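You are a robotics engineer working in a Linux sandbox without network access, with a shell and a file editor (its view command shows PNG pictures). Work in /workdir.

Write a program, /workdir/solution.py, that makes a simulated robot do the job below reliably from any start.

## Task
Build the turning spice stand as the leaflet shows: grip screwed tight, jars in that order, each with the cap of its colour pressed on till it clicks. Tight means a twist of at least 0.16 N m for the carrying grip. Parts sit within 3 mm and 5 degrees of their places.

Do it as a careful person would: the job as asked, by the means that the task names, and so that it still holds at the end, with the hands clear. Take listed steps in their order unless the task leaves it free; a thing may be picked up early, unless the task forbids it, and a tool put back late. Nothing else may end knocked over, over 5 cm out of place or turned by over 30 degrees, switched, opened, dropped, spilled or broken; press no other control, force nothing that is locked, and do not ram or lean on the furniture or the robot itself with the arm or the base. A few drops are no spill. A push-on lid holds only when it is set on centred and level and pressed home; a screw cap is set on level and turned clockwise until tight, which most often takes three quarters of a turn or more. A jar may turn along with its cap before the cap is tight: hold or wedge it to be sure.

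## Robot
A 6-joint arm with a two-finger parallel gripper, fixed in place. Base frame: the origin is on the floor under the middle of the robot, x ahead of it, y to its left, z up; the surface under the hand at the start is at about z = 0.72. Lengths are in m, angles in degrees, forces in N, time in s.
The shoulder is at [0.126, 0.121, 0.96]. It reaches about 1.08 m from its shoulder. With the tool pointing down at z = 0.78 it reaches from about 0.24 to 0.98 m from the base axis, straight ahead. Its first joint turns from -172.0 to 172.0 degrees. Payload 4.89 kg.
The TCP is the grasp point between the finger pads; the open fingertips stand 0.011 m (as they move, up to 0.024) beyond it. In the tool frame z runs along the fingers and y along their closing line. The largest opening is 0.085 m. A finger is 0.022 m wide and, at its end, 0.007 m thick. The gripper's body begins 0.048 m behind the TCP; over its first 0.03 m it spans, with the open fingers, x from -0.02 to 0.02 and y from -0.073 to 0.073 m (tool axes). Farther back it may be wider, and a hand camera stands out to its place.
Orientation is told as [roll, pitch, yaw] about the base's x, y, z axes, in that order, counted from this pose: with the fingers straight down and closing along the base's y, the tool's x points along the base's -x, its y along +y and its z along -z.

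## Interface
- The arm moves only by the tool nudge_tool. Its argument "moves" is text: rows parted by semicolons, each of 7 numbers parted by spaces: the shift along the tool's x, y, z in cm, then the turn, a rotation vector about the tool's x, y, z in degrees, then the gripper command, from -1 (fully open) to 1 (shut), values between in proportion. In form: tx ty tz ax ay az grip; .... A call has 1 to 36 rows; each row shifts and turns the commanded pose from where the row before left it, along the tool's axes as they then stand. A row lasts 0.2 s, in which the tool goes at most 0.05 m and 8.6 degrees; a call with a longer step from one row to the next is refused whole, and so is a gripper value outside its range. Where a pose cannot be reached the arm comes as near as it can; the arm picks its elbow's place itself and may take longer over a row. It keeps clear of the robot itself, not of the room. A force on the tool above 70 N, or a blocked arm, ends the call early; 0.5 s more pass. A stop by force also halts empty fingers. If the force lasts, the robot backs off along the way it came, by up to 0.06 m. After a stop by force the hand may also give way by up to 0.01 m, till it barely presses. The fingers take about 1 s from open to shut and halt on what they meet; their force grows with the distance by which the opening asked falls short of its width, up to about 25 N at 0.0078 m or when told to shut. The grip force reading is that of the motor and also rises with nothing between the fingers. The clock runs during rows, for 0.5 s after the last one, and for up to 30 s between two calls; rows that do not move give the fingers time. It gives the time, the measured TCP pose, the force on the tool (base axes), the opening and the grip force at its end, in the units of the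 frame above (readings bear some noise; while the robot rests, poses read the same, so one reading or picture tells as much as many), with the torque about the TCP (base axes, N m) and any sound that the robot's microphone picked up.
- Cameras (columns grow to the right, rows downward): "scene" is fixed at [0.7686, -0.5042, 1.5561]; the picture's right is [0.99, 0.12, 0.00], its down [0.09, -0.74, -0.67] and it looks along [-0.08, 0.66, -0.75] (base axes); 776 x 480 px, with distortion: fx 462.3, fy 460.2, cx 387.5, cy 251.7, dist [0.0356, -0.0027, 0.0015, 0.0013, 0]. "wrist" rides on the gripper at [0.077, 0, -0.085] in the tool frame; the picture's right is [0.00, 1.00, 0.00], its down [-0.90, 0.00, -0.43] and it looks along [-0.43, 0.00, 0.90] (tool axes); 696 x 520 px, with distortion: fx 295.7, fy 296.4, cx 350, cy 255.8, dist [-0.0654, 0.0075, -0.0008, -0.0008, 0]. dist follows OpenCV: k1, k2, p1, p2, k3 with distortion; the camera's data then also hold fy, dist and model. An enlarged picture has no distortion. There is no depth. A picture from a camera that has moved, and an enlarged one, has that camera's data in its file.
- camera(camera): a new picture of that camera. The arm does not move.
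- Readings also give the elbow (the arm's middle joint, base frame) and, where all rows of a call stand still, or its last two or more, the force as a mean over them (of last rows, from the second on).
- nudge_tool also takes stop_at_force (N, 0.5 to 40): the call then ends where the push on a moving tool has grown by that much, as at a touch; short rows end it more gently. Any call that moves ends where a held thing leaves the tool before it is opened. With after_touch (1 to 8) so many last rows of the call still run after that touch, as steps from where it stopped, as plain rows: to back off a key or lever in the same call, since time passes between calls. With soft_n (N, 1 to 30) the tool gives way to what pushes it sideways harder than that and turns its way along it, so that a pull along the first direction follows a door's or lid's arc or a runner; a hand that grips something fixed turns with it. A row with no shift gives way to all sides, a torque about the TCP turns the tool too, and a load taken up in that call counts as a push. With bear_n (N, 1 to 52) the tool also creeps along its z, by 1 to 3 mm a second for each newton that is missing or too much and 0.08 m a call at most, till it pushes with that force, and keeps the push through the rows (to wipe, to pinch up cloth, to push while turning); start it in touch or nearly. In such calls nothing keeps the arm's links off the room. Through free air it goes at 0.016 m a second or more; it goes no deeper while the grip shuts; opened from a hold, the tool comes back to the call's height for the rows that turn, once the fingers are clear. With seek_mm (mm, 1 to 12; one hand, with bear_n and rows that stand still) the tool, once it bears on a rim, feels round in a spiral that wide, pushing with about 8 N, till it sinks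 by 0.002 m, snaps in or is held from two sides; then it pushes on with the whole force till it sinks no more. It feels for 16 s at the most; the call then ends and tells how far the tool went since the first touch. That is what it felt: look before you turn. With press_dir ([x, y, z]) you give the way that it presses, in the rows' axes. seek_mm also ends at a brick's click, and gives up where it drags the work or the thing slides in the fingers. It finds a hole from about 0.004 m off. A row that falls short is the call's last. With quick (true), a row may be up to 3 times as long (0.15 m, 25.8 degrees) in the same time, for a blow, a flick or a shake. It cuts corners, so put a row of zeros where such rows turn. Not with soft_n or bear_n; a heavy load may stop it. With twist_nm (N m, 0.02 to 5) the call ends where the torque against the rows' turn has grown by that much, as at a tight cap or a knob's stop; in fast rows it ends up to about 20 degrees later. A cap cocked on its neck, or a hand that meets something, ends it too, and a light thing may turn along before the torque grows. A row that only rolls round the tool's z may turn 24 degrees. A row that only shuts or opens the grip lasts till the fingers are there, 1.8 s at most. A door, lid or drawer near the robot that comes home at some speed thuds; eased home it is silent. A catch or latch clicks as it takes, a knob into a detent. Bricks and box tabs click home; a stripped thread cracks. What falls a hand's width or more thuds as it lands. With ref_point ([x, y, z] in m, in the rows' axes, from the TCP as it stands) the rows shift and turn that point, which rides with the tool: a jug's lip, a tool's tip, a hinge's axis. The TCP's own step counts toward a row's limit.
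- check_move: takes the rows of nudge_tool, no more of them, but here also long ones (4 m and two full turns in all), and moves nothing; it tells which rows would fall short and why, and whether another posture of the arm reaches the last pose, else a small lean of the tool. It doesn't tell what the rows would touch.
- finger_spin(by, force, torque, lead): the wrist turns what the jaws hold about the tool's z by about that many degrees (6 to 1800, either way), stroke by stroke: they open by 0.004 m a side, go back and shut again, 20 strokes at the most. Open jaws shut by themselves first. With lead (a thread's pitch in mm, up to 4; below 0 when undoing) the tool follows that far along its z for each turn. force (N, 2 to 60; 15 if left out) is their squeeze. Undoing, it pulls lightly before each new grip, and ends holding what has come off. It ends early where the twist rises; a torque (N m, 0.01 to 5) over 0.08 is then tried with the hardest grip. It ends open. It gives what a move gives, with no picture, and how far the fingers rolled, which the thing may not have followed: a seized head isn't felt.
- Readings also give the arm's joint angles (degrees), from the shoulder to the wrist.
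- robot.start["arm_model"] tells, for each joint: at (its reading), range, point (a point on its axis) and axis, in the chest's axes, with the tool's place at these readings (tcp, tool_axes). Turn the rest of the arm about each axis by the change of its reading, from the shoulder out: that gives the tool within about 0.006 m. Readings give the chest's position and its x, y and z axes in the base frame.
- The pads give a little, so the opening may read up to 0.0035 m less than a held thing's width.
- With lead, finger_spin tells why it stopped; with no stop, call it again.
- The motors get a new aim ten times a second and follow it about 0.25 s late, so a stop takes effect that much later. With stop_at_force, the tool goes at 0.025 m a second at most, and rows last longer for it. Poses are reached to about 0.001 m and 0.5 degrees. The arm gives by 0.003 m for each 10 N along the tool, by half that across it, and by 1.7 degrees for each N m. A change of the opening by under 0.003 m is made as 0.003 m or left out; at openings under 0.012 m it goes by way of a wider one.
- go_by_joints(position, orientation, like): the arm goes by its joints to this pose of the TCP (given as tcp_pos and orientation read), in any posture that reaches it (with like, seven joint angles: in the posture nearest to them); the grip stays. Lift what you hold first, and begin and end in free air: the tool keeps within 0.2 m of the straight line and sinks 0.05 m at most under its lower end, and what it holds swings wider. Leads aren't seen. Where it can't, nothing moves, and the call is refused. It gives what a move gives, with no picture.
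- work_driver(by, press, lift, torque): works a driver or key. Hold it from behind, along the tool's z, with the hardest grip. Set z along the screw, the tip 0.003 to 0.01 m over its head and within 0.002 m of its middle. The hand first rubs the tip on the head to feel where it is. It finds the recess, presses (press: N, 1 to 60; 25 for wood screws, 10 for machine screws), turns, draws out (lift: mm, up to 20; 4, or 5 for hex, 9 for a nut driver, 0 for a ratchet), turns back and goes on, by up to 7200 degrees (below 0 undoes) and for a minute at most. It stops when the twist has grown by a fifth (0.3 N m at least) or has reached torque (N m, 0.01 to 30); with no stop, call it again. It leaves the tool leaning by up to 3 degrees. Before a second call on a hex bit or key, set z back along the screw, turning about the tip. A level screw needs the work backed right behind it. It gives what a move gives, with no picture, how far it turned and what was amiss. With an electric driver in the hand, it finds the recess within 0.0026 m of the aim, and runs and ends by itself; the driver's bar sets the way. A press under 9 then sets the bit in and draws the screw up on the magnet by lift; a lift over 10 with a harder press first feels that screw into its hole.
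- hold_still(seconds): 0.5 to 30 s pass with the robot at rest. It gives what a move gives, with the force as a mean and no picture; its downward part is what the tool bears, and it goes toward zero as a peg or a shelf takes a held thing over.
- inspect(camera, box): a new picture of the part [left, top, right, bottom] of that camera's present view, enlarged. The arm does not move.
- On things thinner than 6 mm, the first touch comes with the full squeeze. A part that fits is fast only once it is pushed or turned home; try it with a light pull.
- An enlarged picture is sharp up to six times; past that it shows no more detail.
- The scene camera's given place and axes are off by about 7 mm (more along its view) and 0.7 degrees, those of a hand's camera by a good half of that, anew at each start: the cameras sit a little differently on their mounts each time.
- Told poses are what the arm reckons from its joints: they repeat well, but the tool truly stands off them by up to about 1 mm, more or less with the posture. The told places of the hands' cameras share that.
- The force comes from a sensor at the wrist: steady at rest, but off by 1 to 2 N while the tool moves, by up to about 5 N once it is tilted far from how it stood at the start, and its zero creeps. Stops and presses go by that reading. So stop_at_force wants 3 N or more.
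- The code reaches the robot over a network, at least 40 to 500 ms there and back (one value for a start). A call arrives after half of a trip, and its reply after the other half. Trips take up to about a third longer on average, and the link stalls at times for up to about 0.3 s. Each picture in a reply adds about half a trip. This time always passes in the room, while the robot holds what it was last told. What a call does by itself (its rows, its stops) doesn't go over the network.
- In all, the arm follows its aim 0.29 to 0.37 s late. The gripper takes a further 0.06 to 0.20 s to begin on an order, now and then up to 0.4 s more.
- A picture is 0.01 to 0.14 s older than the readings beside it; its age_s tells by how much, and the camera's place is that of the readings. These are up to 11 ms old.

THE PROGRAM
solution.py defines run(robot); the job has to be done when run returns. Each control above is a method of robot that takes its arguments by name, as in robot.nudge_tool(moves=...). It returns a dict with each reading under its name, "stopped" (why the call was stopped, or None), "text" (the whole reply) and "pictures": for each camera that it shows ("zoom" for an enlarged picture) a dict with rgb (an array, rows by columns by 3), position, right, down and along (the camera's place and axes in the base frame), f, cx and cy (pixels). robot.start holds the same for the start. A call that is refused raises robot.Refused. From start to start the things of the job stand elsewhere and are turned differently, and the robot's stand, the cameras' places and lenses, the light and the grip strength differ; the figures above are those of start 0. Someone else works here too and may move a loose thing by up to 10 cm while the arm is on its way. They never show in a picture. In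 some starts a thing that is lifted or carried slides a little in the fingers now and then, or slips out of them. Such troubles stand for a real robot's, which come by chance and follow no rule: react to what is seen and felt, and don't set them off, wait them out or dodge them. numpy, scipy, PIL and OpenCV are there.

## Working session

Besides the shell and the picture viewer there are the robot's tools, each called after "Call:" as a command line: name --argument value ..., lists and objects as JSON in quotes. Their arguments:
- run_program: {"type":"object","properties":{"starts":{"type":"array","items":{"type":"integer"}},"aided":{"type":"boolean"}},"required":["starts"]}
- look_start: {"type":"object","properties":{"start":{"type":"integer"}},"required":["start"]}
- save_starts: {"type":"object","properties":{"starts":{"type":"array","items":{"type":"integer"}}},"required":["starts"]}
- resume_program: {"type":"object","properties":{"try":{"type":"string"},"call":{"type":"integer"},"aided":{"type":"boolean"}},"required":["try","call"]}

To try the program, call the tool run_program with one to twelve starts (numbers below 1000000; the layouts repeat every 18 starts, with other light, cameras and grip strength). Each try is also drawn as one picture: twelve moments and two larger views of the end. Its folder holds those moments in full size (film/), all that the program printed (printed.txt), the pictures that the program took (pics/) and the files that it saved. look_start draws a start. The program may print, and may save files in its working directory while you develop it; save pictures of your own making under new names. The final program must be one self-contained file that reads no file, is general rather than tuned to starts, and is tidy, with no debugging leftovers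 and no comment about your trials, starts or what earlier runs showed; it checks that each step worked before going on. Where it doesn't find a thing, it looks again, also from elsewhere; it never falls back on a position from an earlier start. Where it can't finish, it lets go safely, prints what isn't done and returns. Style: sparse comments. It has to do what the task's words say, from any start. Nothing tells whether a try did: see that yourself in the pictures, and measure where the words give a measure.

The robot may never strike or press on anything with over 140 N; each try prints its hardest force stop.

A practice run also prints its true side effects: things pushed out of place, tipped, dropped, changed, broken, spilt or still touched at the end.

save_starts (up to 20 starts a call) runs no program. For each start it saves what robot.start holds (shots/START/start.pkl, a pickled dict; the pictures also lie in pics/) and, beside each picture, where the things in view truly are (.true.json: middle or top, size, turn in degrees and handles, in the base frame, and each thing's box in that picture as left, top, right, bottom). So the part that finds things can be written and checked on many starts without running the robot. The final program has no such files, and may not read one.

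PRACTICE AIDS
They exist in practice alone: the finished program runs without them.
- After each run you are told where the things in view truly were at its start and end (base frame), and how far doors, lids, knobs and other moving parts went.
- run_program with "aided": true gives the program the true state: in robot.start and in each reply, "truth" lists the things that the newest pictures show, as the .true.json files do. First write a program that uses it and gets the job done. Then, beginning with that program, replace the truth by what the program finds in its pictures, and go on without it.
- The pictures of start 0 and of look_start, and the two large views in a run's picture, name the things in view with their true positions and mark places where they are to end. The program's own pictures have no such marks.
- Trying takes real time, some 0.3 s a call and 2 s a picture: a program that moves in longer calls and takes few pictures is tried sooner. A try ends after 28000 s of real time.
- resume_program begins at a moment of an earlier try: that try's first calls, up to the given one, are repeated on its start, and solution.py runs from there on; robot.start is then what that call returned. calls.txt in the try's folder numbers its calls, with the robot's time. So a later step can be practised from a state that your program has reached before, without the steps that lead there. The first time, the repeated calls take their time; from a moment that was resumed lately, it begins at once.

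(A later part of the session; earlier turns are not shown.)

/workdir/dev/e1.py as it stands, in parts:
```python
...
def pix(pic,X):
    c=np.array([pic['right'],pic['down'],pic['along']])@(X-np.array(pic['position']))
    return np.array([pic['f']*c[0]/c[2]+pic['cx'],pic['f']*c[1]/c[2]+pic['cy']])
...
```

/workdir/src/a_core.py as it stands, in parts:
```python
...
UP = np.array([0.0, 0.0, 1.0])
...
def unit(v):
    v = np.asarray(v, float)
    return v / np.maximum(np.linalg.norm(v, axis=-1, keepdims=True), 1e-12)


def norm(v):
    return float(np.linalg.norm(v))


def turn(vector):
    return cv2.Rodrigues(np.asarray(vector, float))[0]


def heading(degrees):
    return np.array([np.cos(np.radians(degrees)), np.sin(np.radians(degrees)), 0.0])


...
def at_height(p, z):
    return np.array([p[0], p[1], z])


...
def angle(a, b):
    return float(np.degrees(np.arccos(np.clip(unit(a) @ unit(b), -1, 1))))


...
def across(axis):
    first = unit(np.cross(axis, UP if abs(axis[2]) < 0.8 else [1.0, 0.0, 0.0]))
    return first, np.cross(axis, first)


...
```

```bash
cd /workdir; ls runs; cat runs/*start14/printed.txt
```

```text
002_start6
003_start14
200 0 1.9 None [-0.2  0.1  0. ] 0.3 [10.2, 17.4, 0.0, 107.3, 124.6, 89.9, -10.0]
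270 0 5.2 None [ 0.  -0.   0.2] 0.25 [10.3, 17.3, 0.0, 107.4, 124.9, 89.9, -79.6]
340 0 8.8 None [-0.1 -0.  -0.3] 0.44 [10.4, 17.4, 0.0, 107.5, 125.1, 90.2, -149.9]
110 0 16.3 None [ 0.2  0.3 -0.4] 0.5 [10.3, 17.6, 0.0, 107.1, 124.4, 90.1, 80.7]
200 25 20.2 None [0.2 0.6 0.2] 0.14 [12.5, 37.2, 0.0, 75.2, 87.6, 93.1, -6.8]
200 -30 23.3 None [ 0.  -1.  -0.3] 0.22 [5.2, 9.0, 0.0, 140.0, 178.0, 82.7, -12.9]
225 0 26.0 None [-0.5  0.6  1.3] 0.41 [15.1, 38.7, 0.0, 78.0, 117.0, 90.1, -29.7]
170 -30 29.4 None [-0.1 -0.5  0.4] 0.52 [22.8, 32.2, 0.0, 107.3, 165.7, 105.3, 28.9]
225 0 33.1 None [ 0.6  1.2 -0.2] 0.22 [56.3, 45.8, 0.0, 66.5, 112.1, 89.8, 11.3]
170 -30 35.8 stopped in row 9: the arm was blocked (hand on something outside); the commanded pose is now the measured one [18.9 -3.1  4.4] 15.66 [66.2, 45.4, 0.0, 73.6, 124.5, 111.5, 61.7]
225 0 38.7 None [-0.6  0.4 -0.4] 0.32 [45.2, 34.6, 0.0, 85.2, 119.9, 89.9, 0.0]
170 -30 42.0 None [0.4 0.7 0.3] 0.14 [59.6, 34.6, 0.0, 97.6, 143.4, 117.9, 66.9]
225 0 45.3 None [-0.6 -0.1 -0.5] 0.28 [43.6, 14.5, 0.0, 115.6, 130.2, 90.2, -1.4]
170 -30 48.5 None [0.6 0.3 1. ] 0.32 [62.9, 17.7, 0.0, 124.4, 151.7, 118.2, 70.5]
225 0 53.0 None [ 0.2 -0.3  0.8] 0.0 [2.9, 41.4, 0.0, 70.8, 112.2, 90.0, -42.1]
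170 -30 56.3 None [-0.4  0.5  0. ] 0.14 [7.1, 31.6, 0.0, 106.3, 166.9, 98.4, 14.9]
225 0 59.7 None [ 0.4 -0.4  0.7] 0.14 [-17.3, 34.6, 0.0, 86.3, 120.9, 90.1, -62.4]
170 -30 63.0 None [-0.4  0.1 -0.2] 0.26 [-20.0, 26.6, 0.0, 121.2, 177.5, 85.2, -8.6]
0.085 time: 92.3
tcp_pos: [0.3211, 0.1172, 0.7308]
orientation: [0.1, 0.0, 20.1]
ft_force: [0.5, -0.8, 1.7]
wrist_torque: [0.14, 0.15, -0.01]
gripper_width: 0.0851
finger_force: 0.7
joint angles: [-3.8, 17.9, 0.0, 158.9, 176.7, 89.9, -24.0]
elbow: [0.1908, -0.002, 1.364]
joints allow a turn about the tool's z of: [200.0, -150.0]
chest
[0.3211, 0.1172, 0.7309] [0.8, -0.8, 1.1] 0.010472665730671162
0.05 time: 98.1
tcp_pos: [0.322, 0.1167, 0.7412]
orientation: [0.1, 0.0, 20.1]
ft_force: [0.3, -0.4, 0.2]
wrist_torque: [0.06, 0.04, 0.0]
gripper_width: 0.05
finger_force: 0.2
joint angles: [-3.9, 14.2, 0.0, 158.6, 172.7, 89.9, -24.0]
elbow: [0.1641, 0.0002, 1.3722]
joints allow a turn about the tool's z of: [190.0, -150.0]
chest pos
[0.3221, 0.1167, 0.7411] [0.0, -0.1, -0.2] 0.02094529913846492
0.026 time: 103.6
tcp_pos: [0.3228, 0.1168, 0.7439]
orientation: [-0.2, 0.2, 20.1]
ft_force: [0.2, -0.7, 0.0]
wrist_torque: [0.13, 0.0, 0.0]
gripper_width: 0.0259
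finger_force: 0.1
joint angles: [-3.6, 13.2, 0.0, 158.3, 171.4, 90.3, -23.7]
elbow: [0.1569, 0.0011, 1.374]
joints allow a turn about the tool's z of: [190.0, -150.0]
chest 
[0.3227, 0.1168, 0.7439] [0.0, -0.8, -0.1] 0.024022561866921775
0 time: 109.2
tcp_pos: [0.3216, 0.1174, 0.7439]
orientation: [0.1, -0.2, 19.6]
ft_force: [0.2, -0.4, 0.9]
wrist_torque: [0.07, 0.03, 0.0]
gripper_width: 0.0
finger_force: 22.4
joint angles: [-3.8, 13.2, 0.0, 158.7, 172.1, 89.8, -23.4]
elbow: [0.1569, -0.0001, 1.3741]
joints allow a turn about the tool's z of: [190.0, -150.0]
chest
[0.3216, 0.1174, 0.7439] [0.2, -0.5, 0.4] 0.024389366317441076
```

```bash
cd /workdir; cat > dev/util.py <<'E'
import pickle,cv2,numpy as np,glob,json
def sheet(ims,cols,path='dev/a.png',size=None):
    w,h=size or (ims[0].shape[1],ims[0].shape[0])
    out=[]
    for im in ims:
        s=min(w/im.shape[1],h/im.shape[0]);im=cv2.resize(im,(int(im.shape[1]*s),int(im.shape[0]*s)),interpolation=cv2.INTER_AREA)
        c=np.zeros((h,w,3),np.uint8);c[:im.shape[0],:im.shape[1]]=im;out.append(c)
    while len(out)%cols: out.append(np.zeros((h,w,3),np.uint8))
    cv2.imwrite(path,np.vstack([np.hstack(out[i:i+cols]) for i in range(0,len(out),cols)]))
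def bgr(p): return p['rgb'][:,:,::-1].copy()
E
python3 -c "
from dev.util import *
L=pickle.load(open('runs/003_start14/log.pkl','rb'))
for i,l in enumerate(L): print(i,l['tag'],l['pic']['rgb'].shape,l['pic']['f'],end='; ')
sheet([bgr(L[i]['pic']) for i in (0,1,10,11,13,15)],2,size=(696,520))
sheet([bgr(L[i]['pic']) for i in (17,19,21,23,25,27,29,31,35)],3,'dev/b.png',size=(560,420))
sheet([bgr(L[i]['pic']) for i in (36,37,38)],2,'dev/c.png',size=(776,480))
"
```

```text
0 post (520, 696, 3) 295.7; 1 postz (517, 696, 3) 677.9; 2 post (520, 696, 3) 295.7; 3 postz (517, 696, 3) 677.6; 4 post (520, 696, 3) 295.7; 5 postz (517, 696, 3) 677.6; 6 post (520, 696, 3) 295.7; 7 postz (517, 696, 3) 677.6; 8 post (520, 696, 3) 295.7; 9 postz (517, 696, 3) 677.6; 10 post (520, 696, 3) 295.7; 11 postz (517, 696, 3) 677.6; 12 ball ring (520, 696, 3) 295.7; 13 ball ringz (517, 696, 3) 1082.0; 14 ball ring (520, 696, 3) 295.7; 15 ball ringz (517, 696, 3) 1082.0; 16 brass collar (520, 696, 3) 295.7; 17 brass collarz (517, 696, 3) 1082.0; 18 brass collar (520, 696, 3) 295.7; 19 brass collarz (517, 696, 3) 1082.0; 20 carrying grip (520, 696, 3) 295.7; 21 carrying gripz (517, 696, 3) 1082.0; 22 carrying grip (520, 696, 3) 295.7; 23 carrying gripz (517, 696, 3) 1082.0; 24 turntable (520, 696, 3) 295.7; 25 turntablez (517, 696, 3) 523.8; 26 turntable (520, 696, 3) 295.7; 27 turntablez (517, 696, 3) 524.2; 28 chilli jar (520, 696, 3) 295.7; 29 chilli jarz (517, 696, 3) 1082.0; 30 chilli jar (520, 696, 3) 295.7; 31 chilli jarz (517, 696, 3) 1082.0; 32 red jar cap (520, 696, 3) 295.7; 33 red jar capz (517, 696, 3) 1082.0; 34 red jar cap (520, 696, 3) 295.7; 35 red jar capz (517, 696, 3) 1081.3; 36 hand (481, 776, 3) 1609.8; 37 hand (481, 776, 3) 1609.8; 38 hand (481, 776, 3) 1609.8; 
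```

View /workdir/dev/a.png

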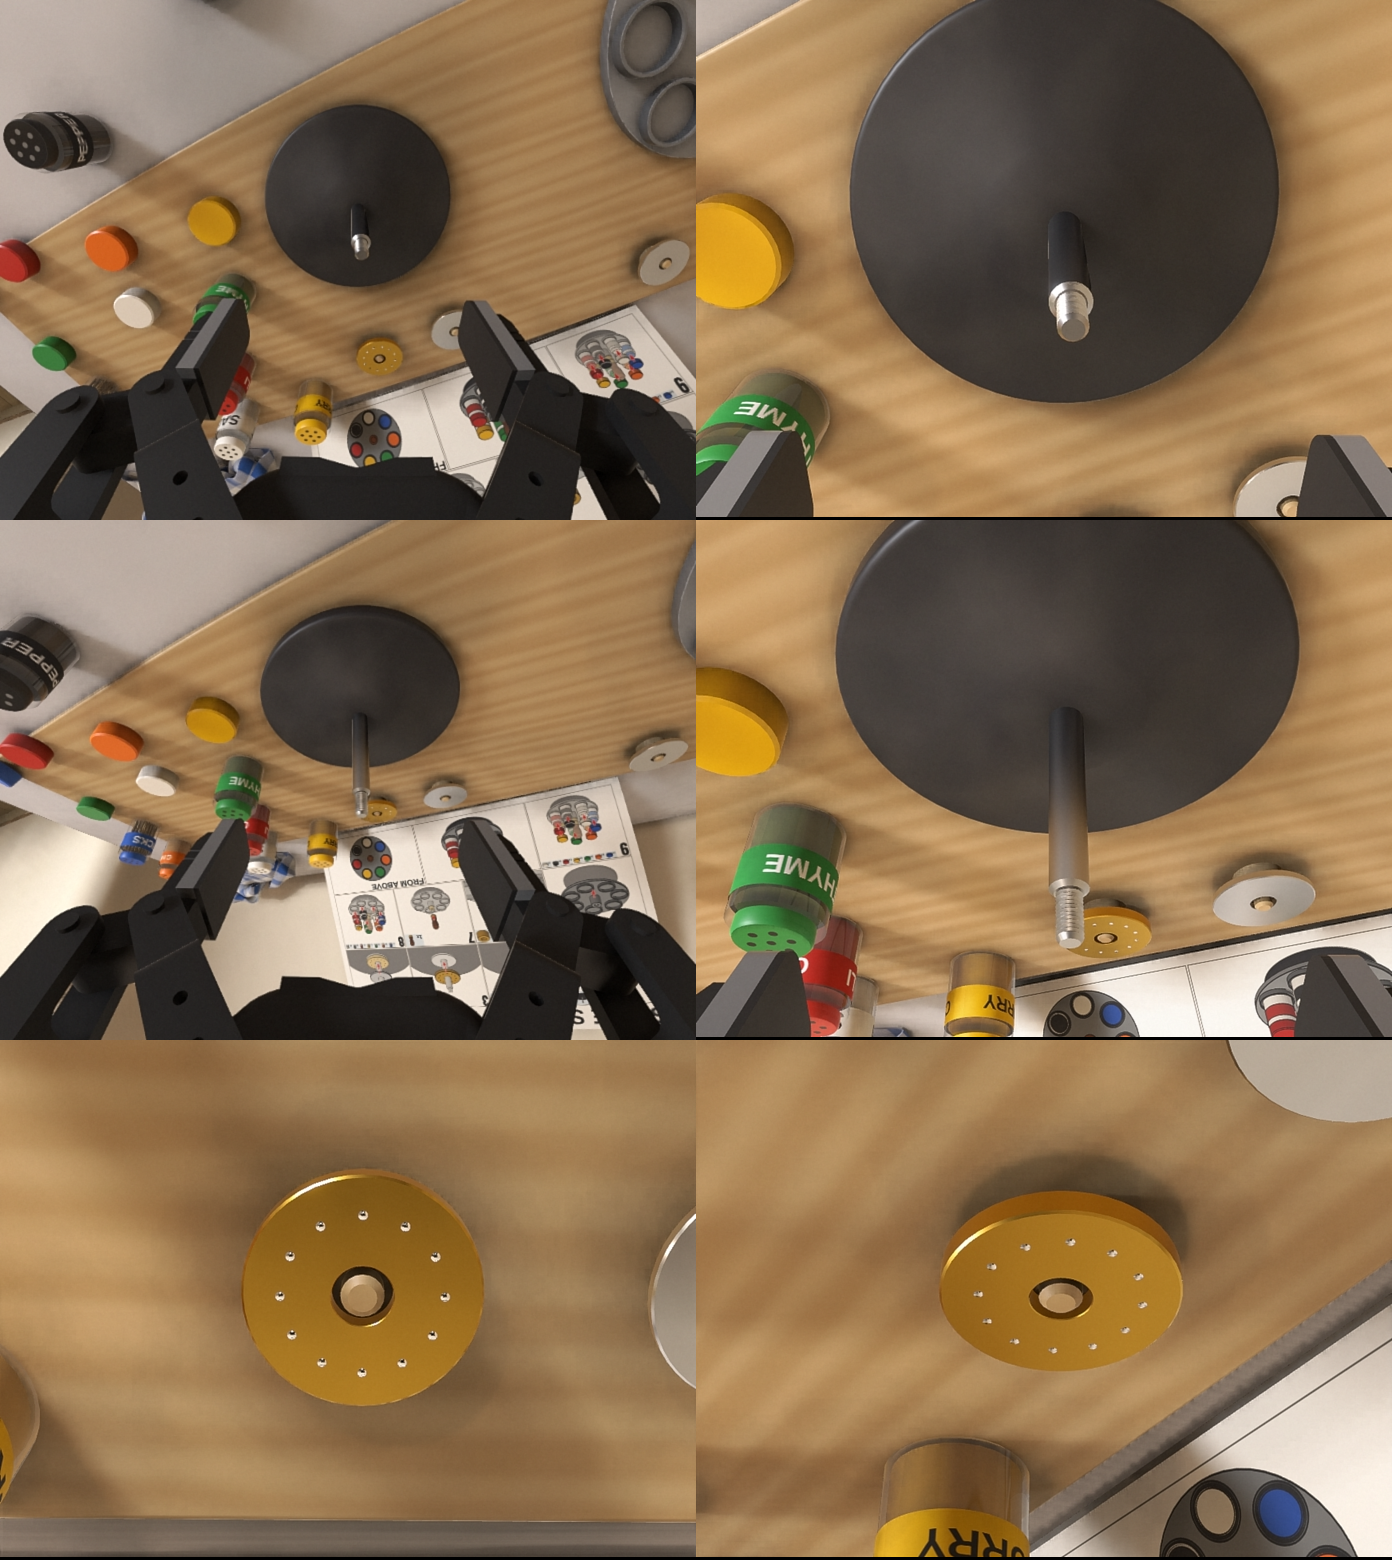

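View /workdir/dev/b.png

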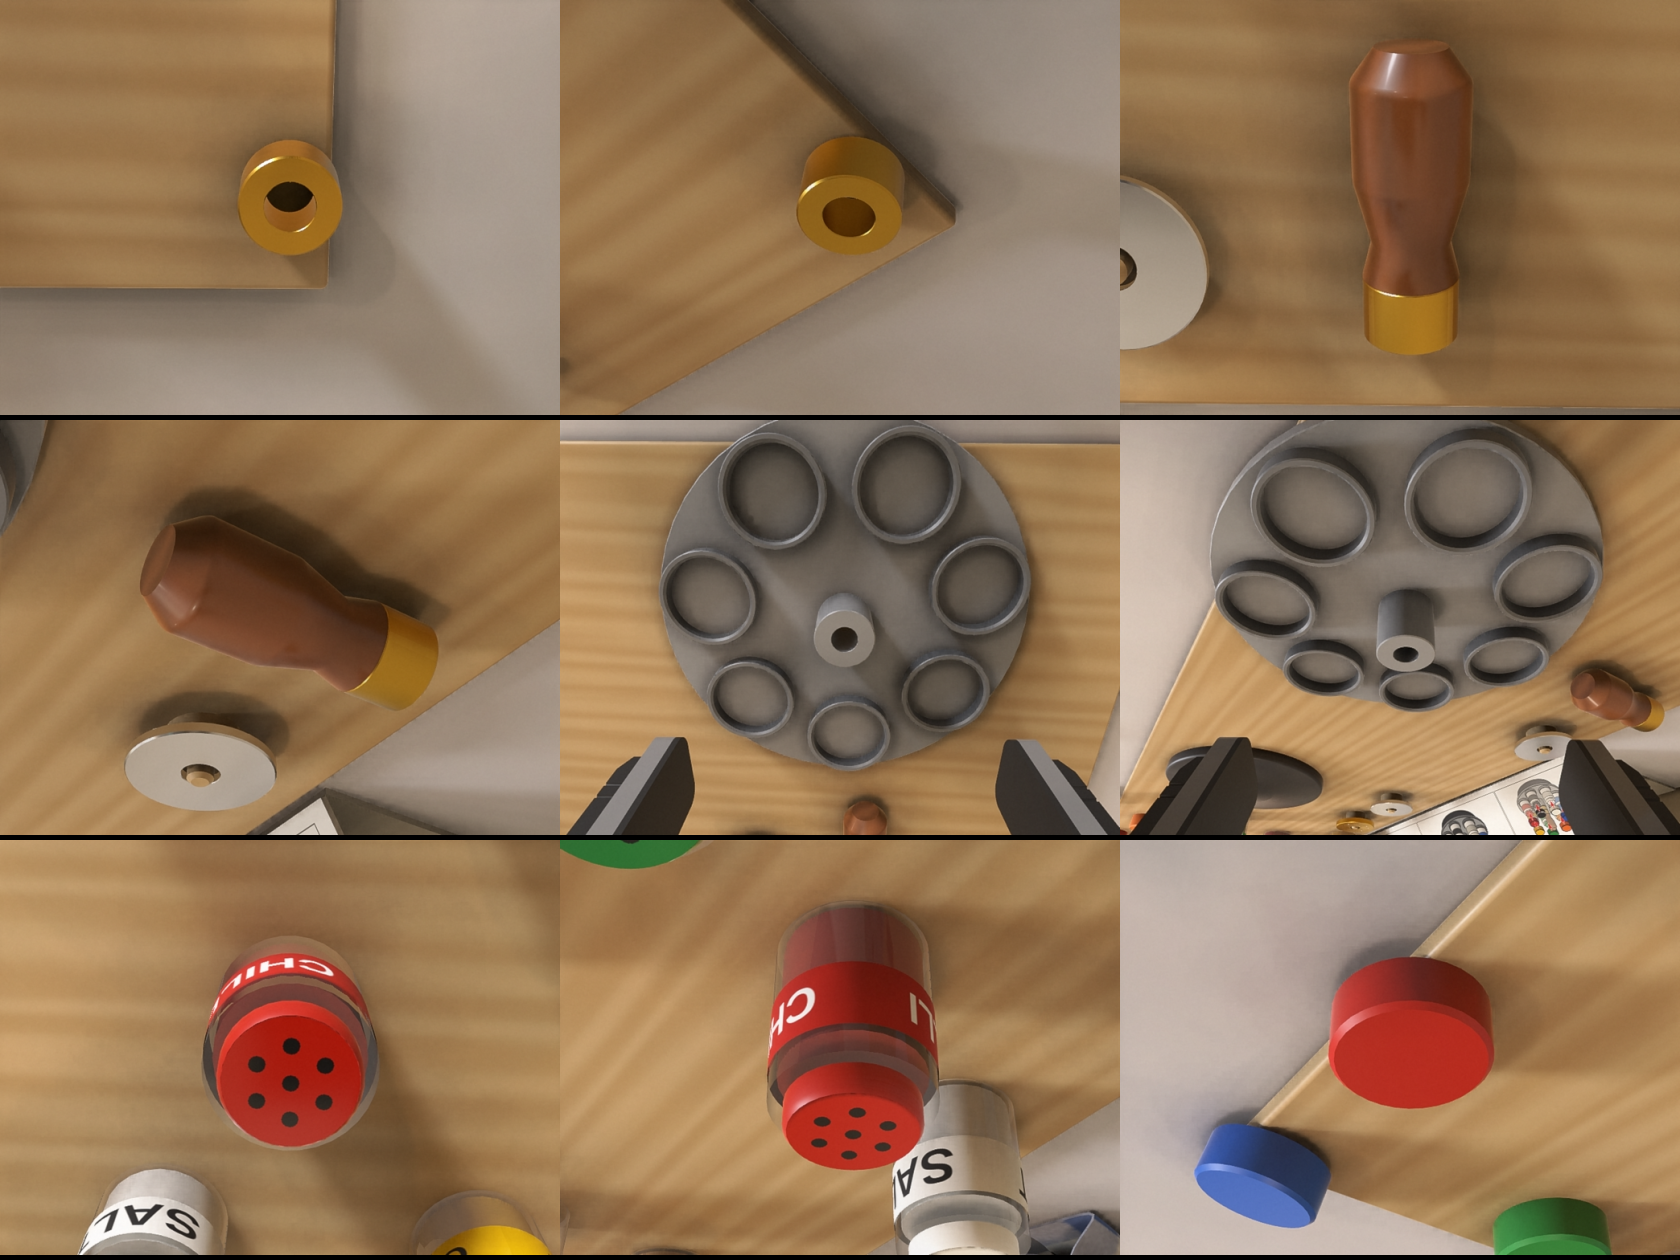

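View /workdir/dev/c.png

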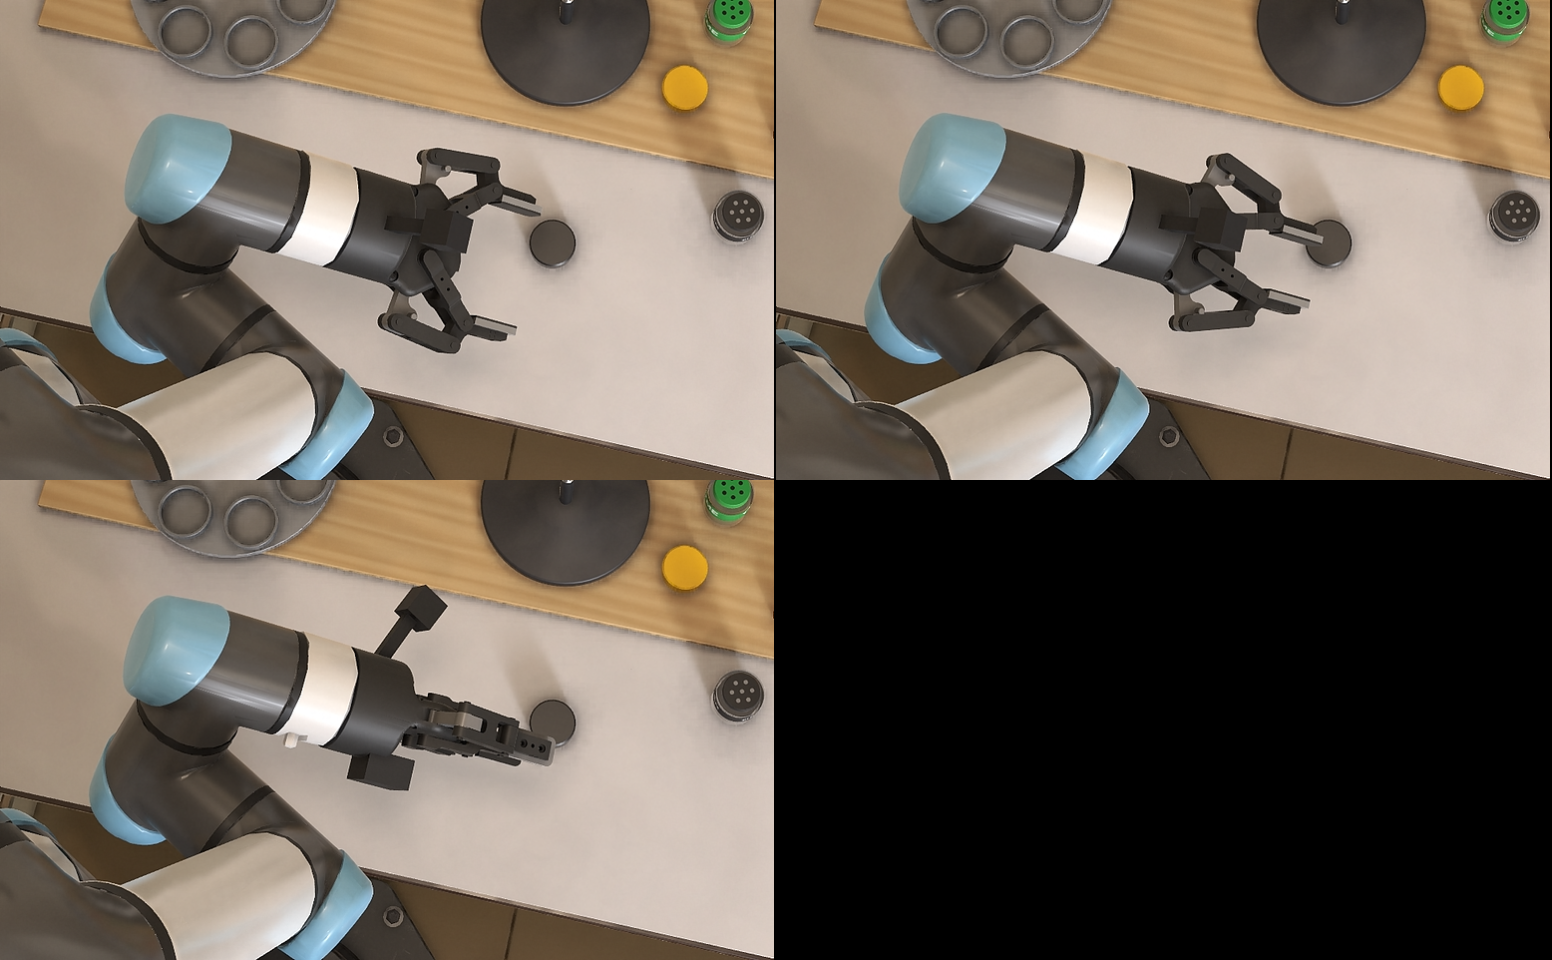

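```bash
cd /workdir; cat > src/c_shapes.py <<'E'


# ---------------------------------------------------------------- parts

class Shape:
    """A turned part. Lengths are given in mm, as (radius, height over its foot)."""

    def __init__(self, outline, rings, paint=(), bore=0.0):
        self.outline = np.array(outline, float) / 1000
        self.rings = np.array(rings, float) / 1000
        self.paint = [(low / 1000, high / 1000, colour) for low, high, colour in paint]
        self.bore = bore / 1000
        self.radius, self.height = self.outline.max(axis=0)
        self.looks = None

    def radius_at(self, h):
        return np.interp(h, self.outline[:, 1], self.outline[:, 0], left=-1.0, right=-1.0)

    def in_sight(self, points, eye):
        steps = np.geomspace(0.0004, 2.2 * max(self.radius, self.height / 2), 22)
        ray = points[:, None] + unit(eye - points)[:, None] * steps[:, None]
        inside = np.hypot(ray[..., 0], ray[..., 1]) < self.radius_at(ray[..., 2]) - 0.00005
        return ~(inside & (ray[..., 2] > 5e-5) & (ray[..., 2] < self.height - 5e-5)).any(axis=1)

    def edges(self, eye, spacing):
        """Points and tangents of the edges seen from `eye`, all in the part's own frame."""
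        points, tangents = [], []
        for r, h in self.rings:
            t = np.linspace(0, 2 * np.pi, int(np.clip(2 * np.pi * r / spacing, 8, 120)), endpoint=False)
            points.append(np.column_stack([r * np.cos(t), r * np.sin(t), np.full(len(t), h)]))
            tangents.append(np.column_stack([-np.sin(t), np.cos(t), 0 * t]))
        for (r0, h0), (r1, h1) in zip(self.outline, self.outline[1:]):
            if h1 - h0 < 0.003:
                continue
            graze = (r0 + (r1 - r0) / (h1 - h0) * (eye[2] - h0)) / max(np.hypot(eye[0], eye[1]), 1e-6)
            if abs(graze) < 1:
                count = int(np.clip((h1 - h0) / spacing, 2, 40))
                s = (np.arange(count)[:, None] + 0.5) / count
                for t in np.arctan2(eye[1], eye[0]) + np.arccos(graze) * np.array([-1, 1]):
                    a, b = (np.array([r * np.cos(t), r * np.sin(t), h]) for r, h in ((r0, h0), (r1, h1)))
                    points.append(a + s * (b - a))
                    tangents.append(np.tile(unit(b - a), (count, 1)))
        points, tangents = np.vstack(points), np.vstack(tangents)
        seen = self.in_sight(points, eye)
        return points[seen], tangents[seen]


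BASE = Shape([(80, 0), (80, 9), (79, 10), (6, 10.01), (6, 79), (5, 80), (4, 80.01), (4, 93), (3, 94)],
             [(80, 9), (6, 79), (4, 93), (3, 94)])
WASHER = Shape([(25, 0), (25, 4)], [(25, 0), (25, 4), (6.5, 4)], [(0, 4, "steel")], bore=6.5)
BALL_RING = Shape([(25, 0), (25, 6)], [(25, 0), (25, 6), (6.5, 6)], [(0, 6, "brass")], bore=6.5)
TURNTABLE = Shape([(100, 0), (100, 4), (14, 4.01), (14, 40)], [(100, 4), (14, 40), (6.5, 40)],
                  [(0, 40, "grey")], bore=6.5)
COLLAR = Shape([(13, 0), (13, 16)], [(13, 0), (13, 16), (6.5, 16)], [(0, 16, "brass")], bore=6.5)
GRIP = Shape([(12, 0), (12, 16), (10.5, 26), (14, 42), (15, 68), (10, 78)],
             [(12, 0), (12, 16), (10, 78)], [(0, 16, "brass"), (16, 78, "brown")])
JAR = Shape([(21, 0), (21, 48), (17, 50), (17, 59), (16, 60)],
            [(21, 22), (21, 38), (17, 52), (17, 59), (16, 60), (2, 60)], [(22, 38, "own"), (52, 60, "own")])
CAP = Shape([(21, 0), (21, 14.5), (19.5, 16)], [(21, 0), (21, 14.5), (19.5, 16)], [(0, 16, "own")])


class Thing:
    """A part and where it is: the middle of its foot and the direction of its axis."""

    def __init__(self, name, shape, colour=None, foot=None, axis=UP):
        self.name, self.shape, self.colour = name, shape, colour
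        self.foot, self.axis = foot, axis
        self.fitted = False

    def point(self, h):
        return self.foot + h * self.axis

    @property
    def middle(self):
        return self.point(self.shape.height / 2)

    @property
    def tilt(self):
        return angle(self.axis, UP)

    def moved(self, foot, axis):
        return Thing(self.name, self.shape, self.colour, np.array(foot, float), unit(axis))

    def edges(self, eye, spacing):
        frame = np.column_stack([*across(self.axis), self.axis])
        points, tangents = self.shape.edges(frame.T @ (eye - self.foot), spacing)
        return self.foot + points @ frame.T, tangents @ frame.T
E
cat > src/d_view.py <<'E'


# ---------------------------------------------------------------- pictures

class View:
    """A picture without distortion. `hand` is the tool's pose and opening if it rides on the hand."""

    def __init__(self, picture, hand=None, mount=None):
        self.lens = np.array([[picture["f"], 0, picture["cx"]],
                              [0, picture.get("fy", picture["f"]), picture["cy"]], [0, 0, 1.0]])
        self.distortion = np.array(picture.get("dist", np.zeros(5)), float)
        image = np.asarray(picture["rgb"], np.float32)
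        self.size = np.array(image.shape[1::-1])
        self.image = cv2.undistort(image, self.lens, self.distortion) if self.distortion.any() else image
        u, _, v = np.linalg.svd(np.array([picture["right"], picture["down"], picture["along"]], float))
        self.told = np.array(picture["position"], float), u @ v
        self.hand = hand
        self.place(np.zeros(6) if mount is None else mount)
        self.free = np.zeros(image.shape[:2], np.uint8)
        self.free[3:-3, 3:-3] = 1
        self.maps = {}

    def place(self, mount):
        """Corrects the told camera pose by a shift and a turn in the tool's axes."""
        self.eye, self.axes = self.told
        if self.hand is not None:
            tool = self.hand[1]
            self.eye = self.eye + tool @ mount[:3]
            self.axes = self.axes @ turn(tool @ mount[3:]).T

    def project(self, points):
        c = (points - self.eye) @ (self.lens @ self.axes).T
        return c[..., :2] / np.maximum(c[..., 2:], 1e-3)

    def scale(self, point):
        """Pixels per metre at this point."""
        return self.lens[0, 0] / max((point - self.eye) @ self.axes[2], 0.02)

    def sample(self, image, pixels):
        rows = pixels.reshape(len(pixels), -1, 2).astype(np.float32)
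        values = cv2.remap(image, rows, None, cv2.INTER_LINEAR)
        return values.reshape(pixels.shape[:-1] + image.shape[2:])

    def shows(self, pixels):
        x, y = (np.clip(pixels[..., i] + 0.5, 0, self.size[i] - 1).astype(int) for i in (0, 1))
        return self.free[y, x] > 0

    def match_edges(self, points, tangents, reach):
        """For each model point: how far off the nearest picture edge lies (m), along which way, how clearly."""
        pixels = self.project(points)
        along = unit(self.project(points + 1e-4 * tangents) - pixels)
        normal = along[:, ::-1] * [1, -1]
        scale = self.scale(points.mean(axis=0))
        span = max(reach * scale, 1.5)
        stride = max(0.5, span / 12)
        offsets = np.arange(-int(span / stride) - 3, int(span / stride) + 4) * stride
        grid = pixels[:, None] + offsets[:, None] * normal[:, None]
        blur = round(max(0.6, 0.8 * stride), 1)
        if blur not in self.maps:
            self.maps[blur] = cv2.GaussianBlur(np.sqrt(self.image + 8) * 20, (0, 0), blur)
        profile = sum(self.sample(self.maps[blur], grid + k * along[:, None]) for k in (-1.5, 0, 1.5)) / 3
        slope = np.linalg.norm(profile[:, 2:] - profile[:, :-2], axis=2) / (2 * stride) * (blur + 0.6)
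        left, mid, right = slope[:, :-2], slope[:, 1:-1], slope[:, 2:]
        merit = np.sqrt(mid) * ((mid >= left) & (mid > right)) * np.exp(-(offsets[2:-2] / span) ** 2 * 1.5)
        pick = np.arange(len(points)), merit.argmax(axis=1)
        bend = np.minimum(left[pick] - 2 * mid[pick] + right[pick], -1e-6)
        found = offsets[2:-2][pick[1]] + stride * np.clip((left[pick] - right[pick]) / (2 * bend), -0.5, 0.5)
        clear = mid[pick] ** 2 / (mid[pick] ** 2 + 4.0 ** 2) * (merit[pick] > 0)
        way = np.stack([((self.project(points + 1e-5 * e) - pixels) * normal).sum(axis=1) for e in np.eye(3)], 1) / 1e-5
        gain = np.linalg.norm(way, axis=1)
        return found / gain, way / gain[:, None], clear, self.shows(grid[:, [0, len(offsets) // 2, -1]]).all(axis=1)


def fit(things, views, reaches, pull=None, mount=None):
    """Moves the things (and the camera's mount, if given) until their edges lie on those of the pictures.

    `pull` gives a thing's priors as rows (six weights for its shift and turn, wanted change).
    Returns, for each thing, the share of its edges that was found in place."""
    size = 6 * len(things) + 6
    for reach in reaches:
        rows, wanted = [np.eye(size) * np.tile([20.0, 20, 20, 1, 1, 1], len(things) + 1)], [np.zeros(size)]
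        hits = np.zeros((len(things), 2))
        for (i, thing), view in itertools.product(enumerate(things), views):
            scale = view.scale(thing.middle)
            points, tangents = thing.edges(view.eye, max(0.001, 3 / scale))
            keep = view.shows(view.project(points))
            if keep.sum() < 6:
                continue
            points = points[keep]
            off, way, clear, seen = view.match_edges(points, tangents[keep], reach)
            spread = max(0.35 * reach, 0.45 / scale)
            weight = seen * np.sqrt(clear) / (1 + (off / spread) ** 2) / (3 * spread)
            block = np.zeros((len(points), size))
            block[:, 6 * i:6 * i + 6] = np.hstack([way, np.cross(points - thing.middle, way)])
            if mount is not None:
                block[:, -6:] = -np.hstack([way @ view.hand[1], np.cross(points - view.eye, way) @ view.hand[1]])
            rows.append(block * weight[:, None])
            wanted.append(off * weight)
            hits[i] += (seen * clear * (np.abs(off) < max(0.0004, 0.8 / scale))).sum(), seen.sum()
        for i, thing in enumerate(things):
            for weights, change in (pull(thing) if pull else []) + [(np.append([0, 0, 0], thing.axis * 1e4), 0.0)]:
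                rows.append(np.zeros((1, size)))
                rows[-1][0, 6 * i:6 * i + 6] = weights
                wanted.append([change])
        step = np.linalg.lstsq(np.vstack(rows), np.concatenate(wanted), rcond=None)[0].reshape(-1, 6)
        for thing, change in zip(things, step):
            middle, thing.axis = thing.middle + change[:3], turn(change[3:]) @ thing.axis
            thing.foot = middle - thing.axis * thing.shape.height / 2
        if mount is not None:
            mount += step[-1]
            for view in views:
                view.place(mount)
    return hits[:, 0] / np.maximum(hits[:, 1], 12)


def keep_at(thing, direction, value, spread):
    """Prior: the thing's middle lies at `value` along the direction."""
    return np.append(direction, [0, 0, 0]) / spread, (value - thing.middle @ direction) / spread


def keep_square(thing, direction, spread):
    """Prior: the thing's axis is at right angles to the direction."""
    return np.append([0, 0, 0], np.cross(thing.axis, direction)) / spread, -(thing.axis @ direction) / spread


def keep_upright(thing, spread=1e-4):
    return [keep_square(thing, direction, spread) for direction in np.eye(3)[:2]]
E
cat >> dev/util.py <<'E'
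def load():
    import __main__
    for f in sorted(glob.glob('/workdir/src/*.py')): exec(compile(open(f).read(),f,'exec'),__main__.__dict__)
def draw(view,things,zoom=1,crop=None):
    im=np.clip(view.image[:,:,::-1],0,255).astype(np.uint8)
    o=np.zeros(2)
    if crop:
        u=view.project(things[0].middle if crop is True or np.isscalar(crop) else crop[0]);s=crop if np.isscalar(crop) else crop[1]
        h=int(s*view.scale(things[0].middle));o=np.round(u-h)
        im=cv2.warpAffine(im,np.array([[1,0,-o[0]],[0,1,-o[1]]],float),(2*h,2*h));zoom=420/(2*h)
    im=cv2.resize(im,None,fx=zoom,fy=zoom,interpolation=cv2.INTER_CUBIC)
    for t in things:
        P,_=t.edges(view.eye,max(0.0012,5/zoom/view.scale(t.middle)))
        for u in (view.project(P)-o+.5)*zoom-.5:
            if abs(u).max()<3000: cv2.circle(im,(int(u[0]*16),int(u[1]*16)),10,(255,255,0),-1,cv2.LINE_AA,4)
    return im
E
cat > dev/cal.py <<'E'
from dev.util import *;load()
L=pickle.load(open('runs/003_start14/log.pkl','rb'))
V=[View(l['pic'],(l['p'],l['axes'],l['width'])) for l in L[:36]]
ex,ey=heading(-45),heading(45)
ring=Thing('r',BALL_RING,foot=np.array([.718,.315,.74]));w1=Thing('w',WASHER,foot=np.array([.658,.375,.74]));w2=Thing('w',WASHER,foot=np.array([.515,.536,.74]))
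base=Thing('b',BASE,foot=at_height(ring.foot-.04*ex-.16*ey,.728))
m=np.zeros(6)
def pull(t): return keep_upright(t)+([keep_at(t,UP,.74+t.shape.height/2,.003)] if t is not base else [])
T=[base,ring,w1,w2]
print(fit(T,V[:16],[.01]*4,pull))
for rs in ([.008]*4,[.004]*4,[.002]*4,[.001]*4,[.0005]*4):
    print(fit(T,V[:16],rs,pull,m).round(2),(m[:3]*1000).round(2),np.degrees(m[3:]).round(2))
for t in T: print(t.foot.round(4))
np.save('dev/m14.npy',m)
sheet([draw(V[i],T,crop=(base.point(.06),.045)) for i in (1,7,11)]+[draw(V[i],T[1:],crop=.03) for i in (13,15)]+[draw(V[11],T,crop=.1)],3)
E
PYTHONPATH=. python3 dev/cal.py
```

```text
Traceback (most recent call last):
  File "/workdir/dev/cal.py", line 1, in <module>
    from dev.util import *;load()
    ^^^^^^^^^^^^^^^^^^^^^^
  File "/workdir/dev/util.py", line 1, in <module>
    import pickle,cv2,numpy as np,glob,json
ModuleNotFoundError: No module named 'cv2'
```

View /workdir/dev/a.png

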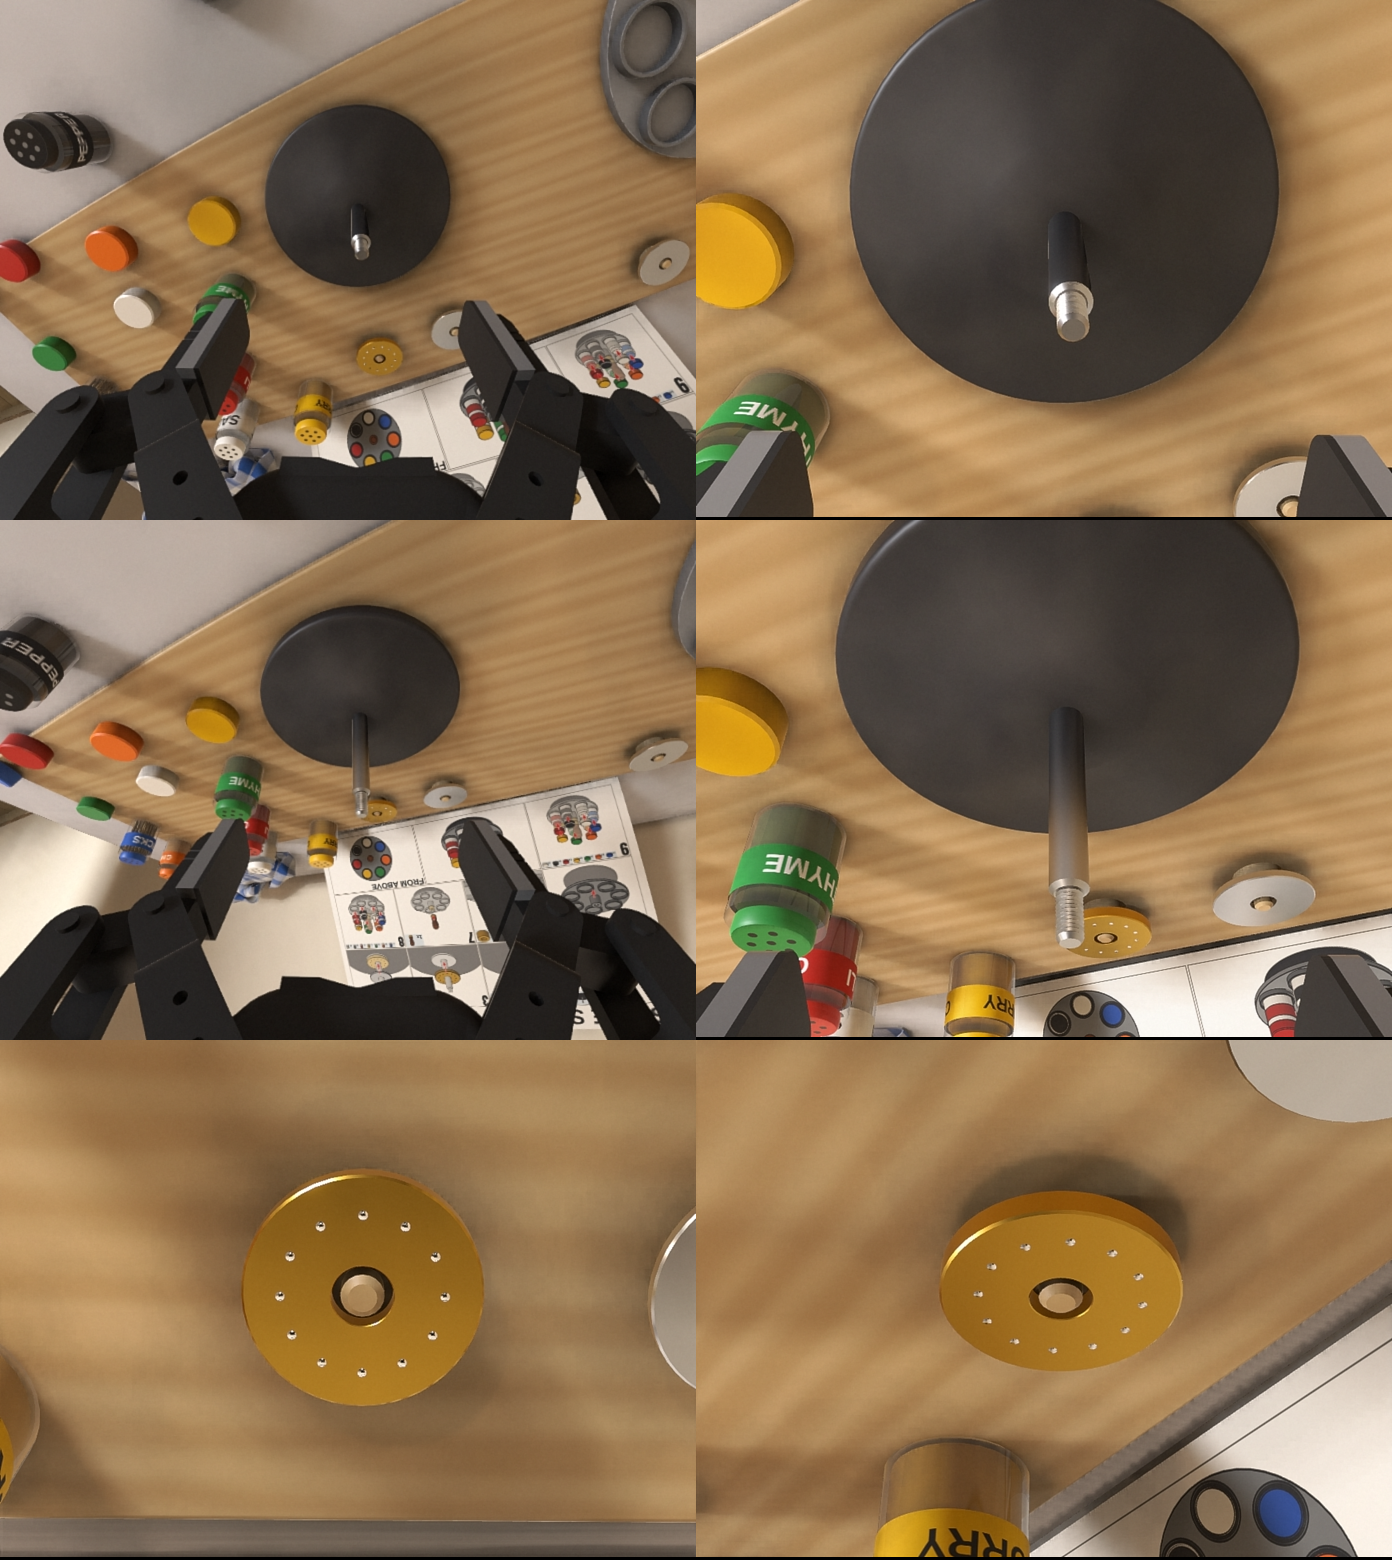

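```bash
cd /workdir; echo $PYTHONPATH; sed -i 's/from dev.util/from util/' dev/cal.py; time python3 dev/cal.py
```

```text
[0.09593891 0.24325998 0.27609701 0.34197755]
[0.49 0.53 0.52 0.7 ] [-4.94 -1.48 -0.11] [ 0.18  0.18 -0.36]
[0.68 0.66 0.67 0.8 ] [-5.18 -1.8  -0.37] [ 0.13  0.22 -0.38]
[0.75 0.72 0.68 0.79] [-5.   -1.88 -0.16] [ 0.12  0.18 -0.41]
[0.77 0.76 0.68 0.79] [-4.95 -1.93 -0.08] [ 0.11  0.17 -0.42]
[0.78 0.76 0.68 0.78] [-4.95 -1.93 -0.01] [ 0.11  0.18 -0.41]
[0.5736 0.2347 0.7276]
[0.7189 0.3163 0.74  ]
[0.6589 0.3771 0.74  ]
[0.5148 0.5381 0.74  ]
real	0m2.462s
user	0m3.578s
sys	0m0.536s
```

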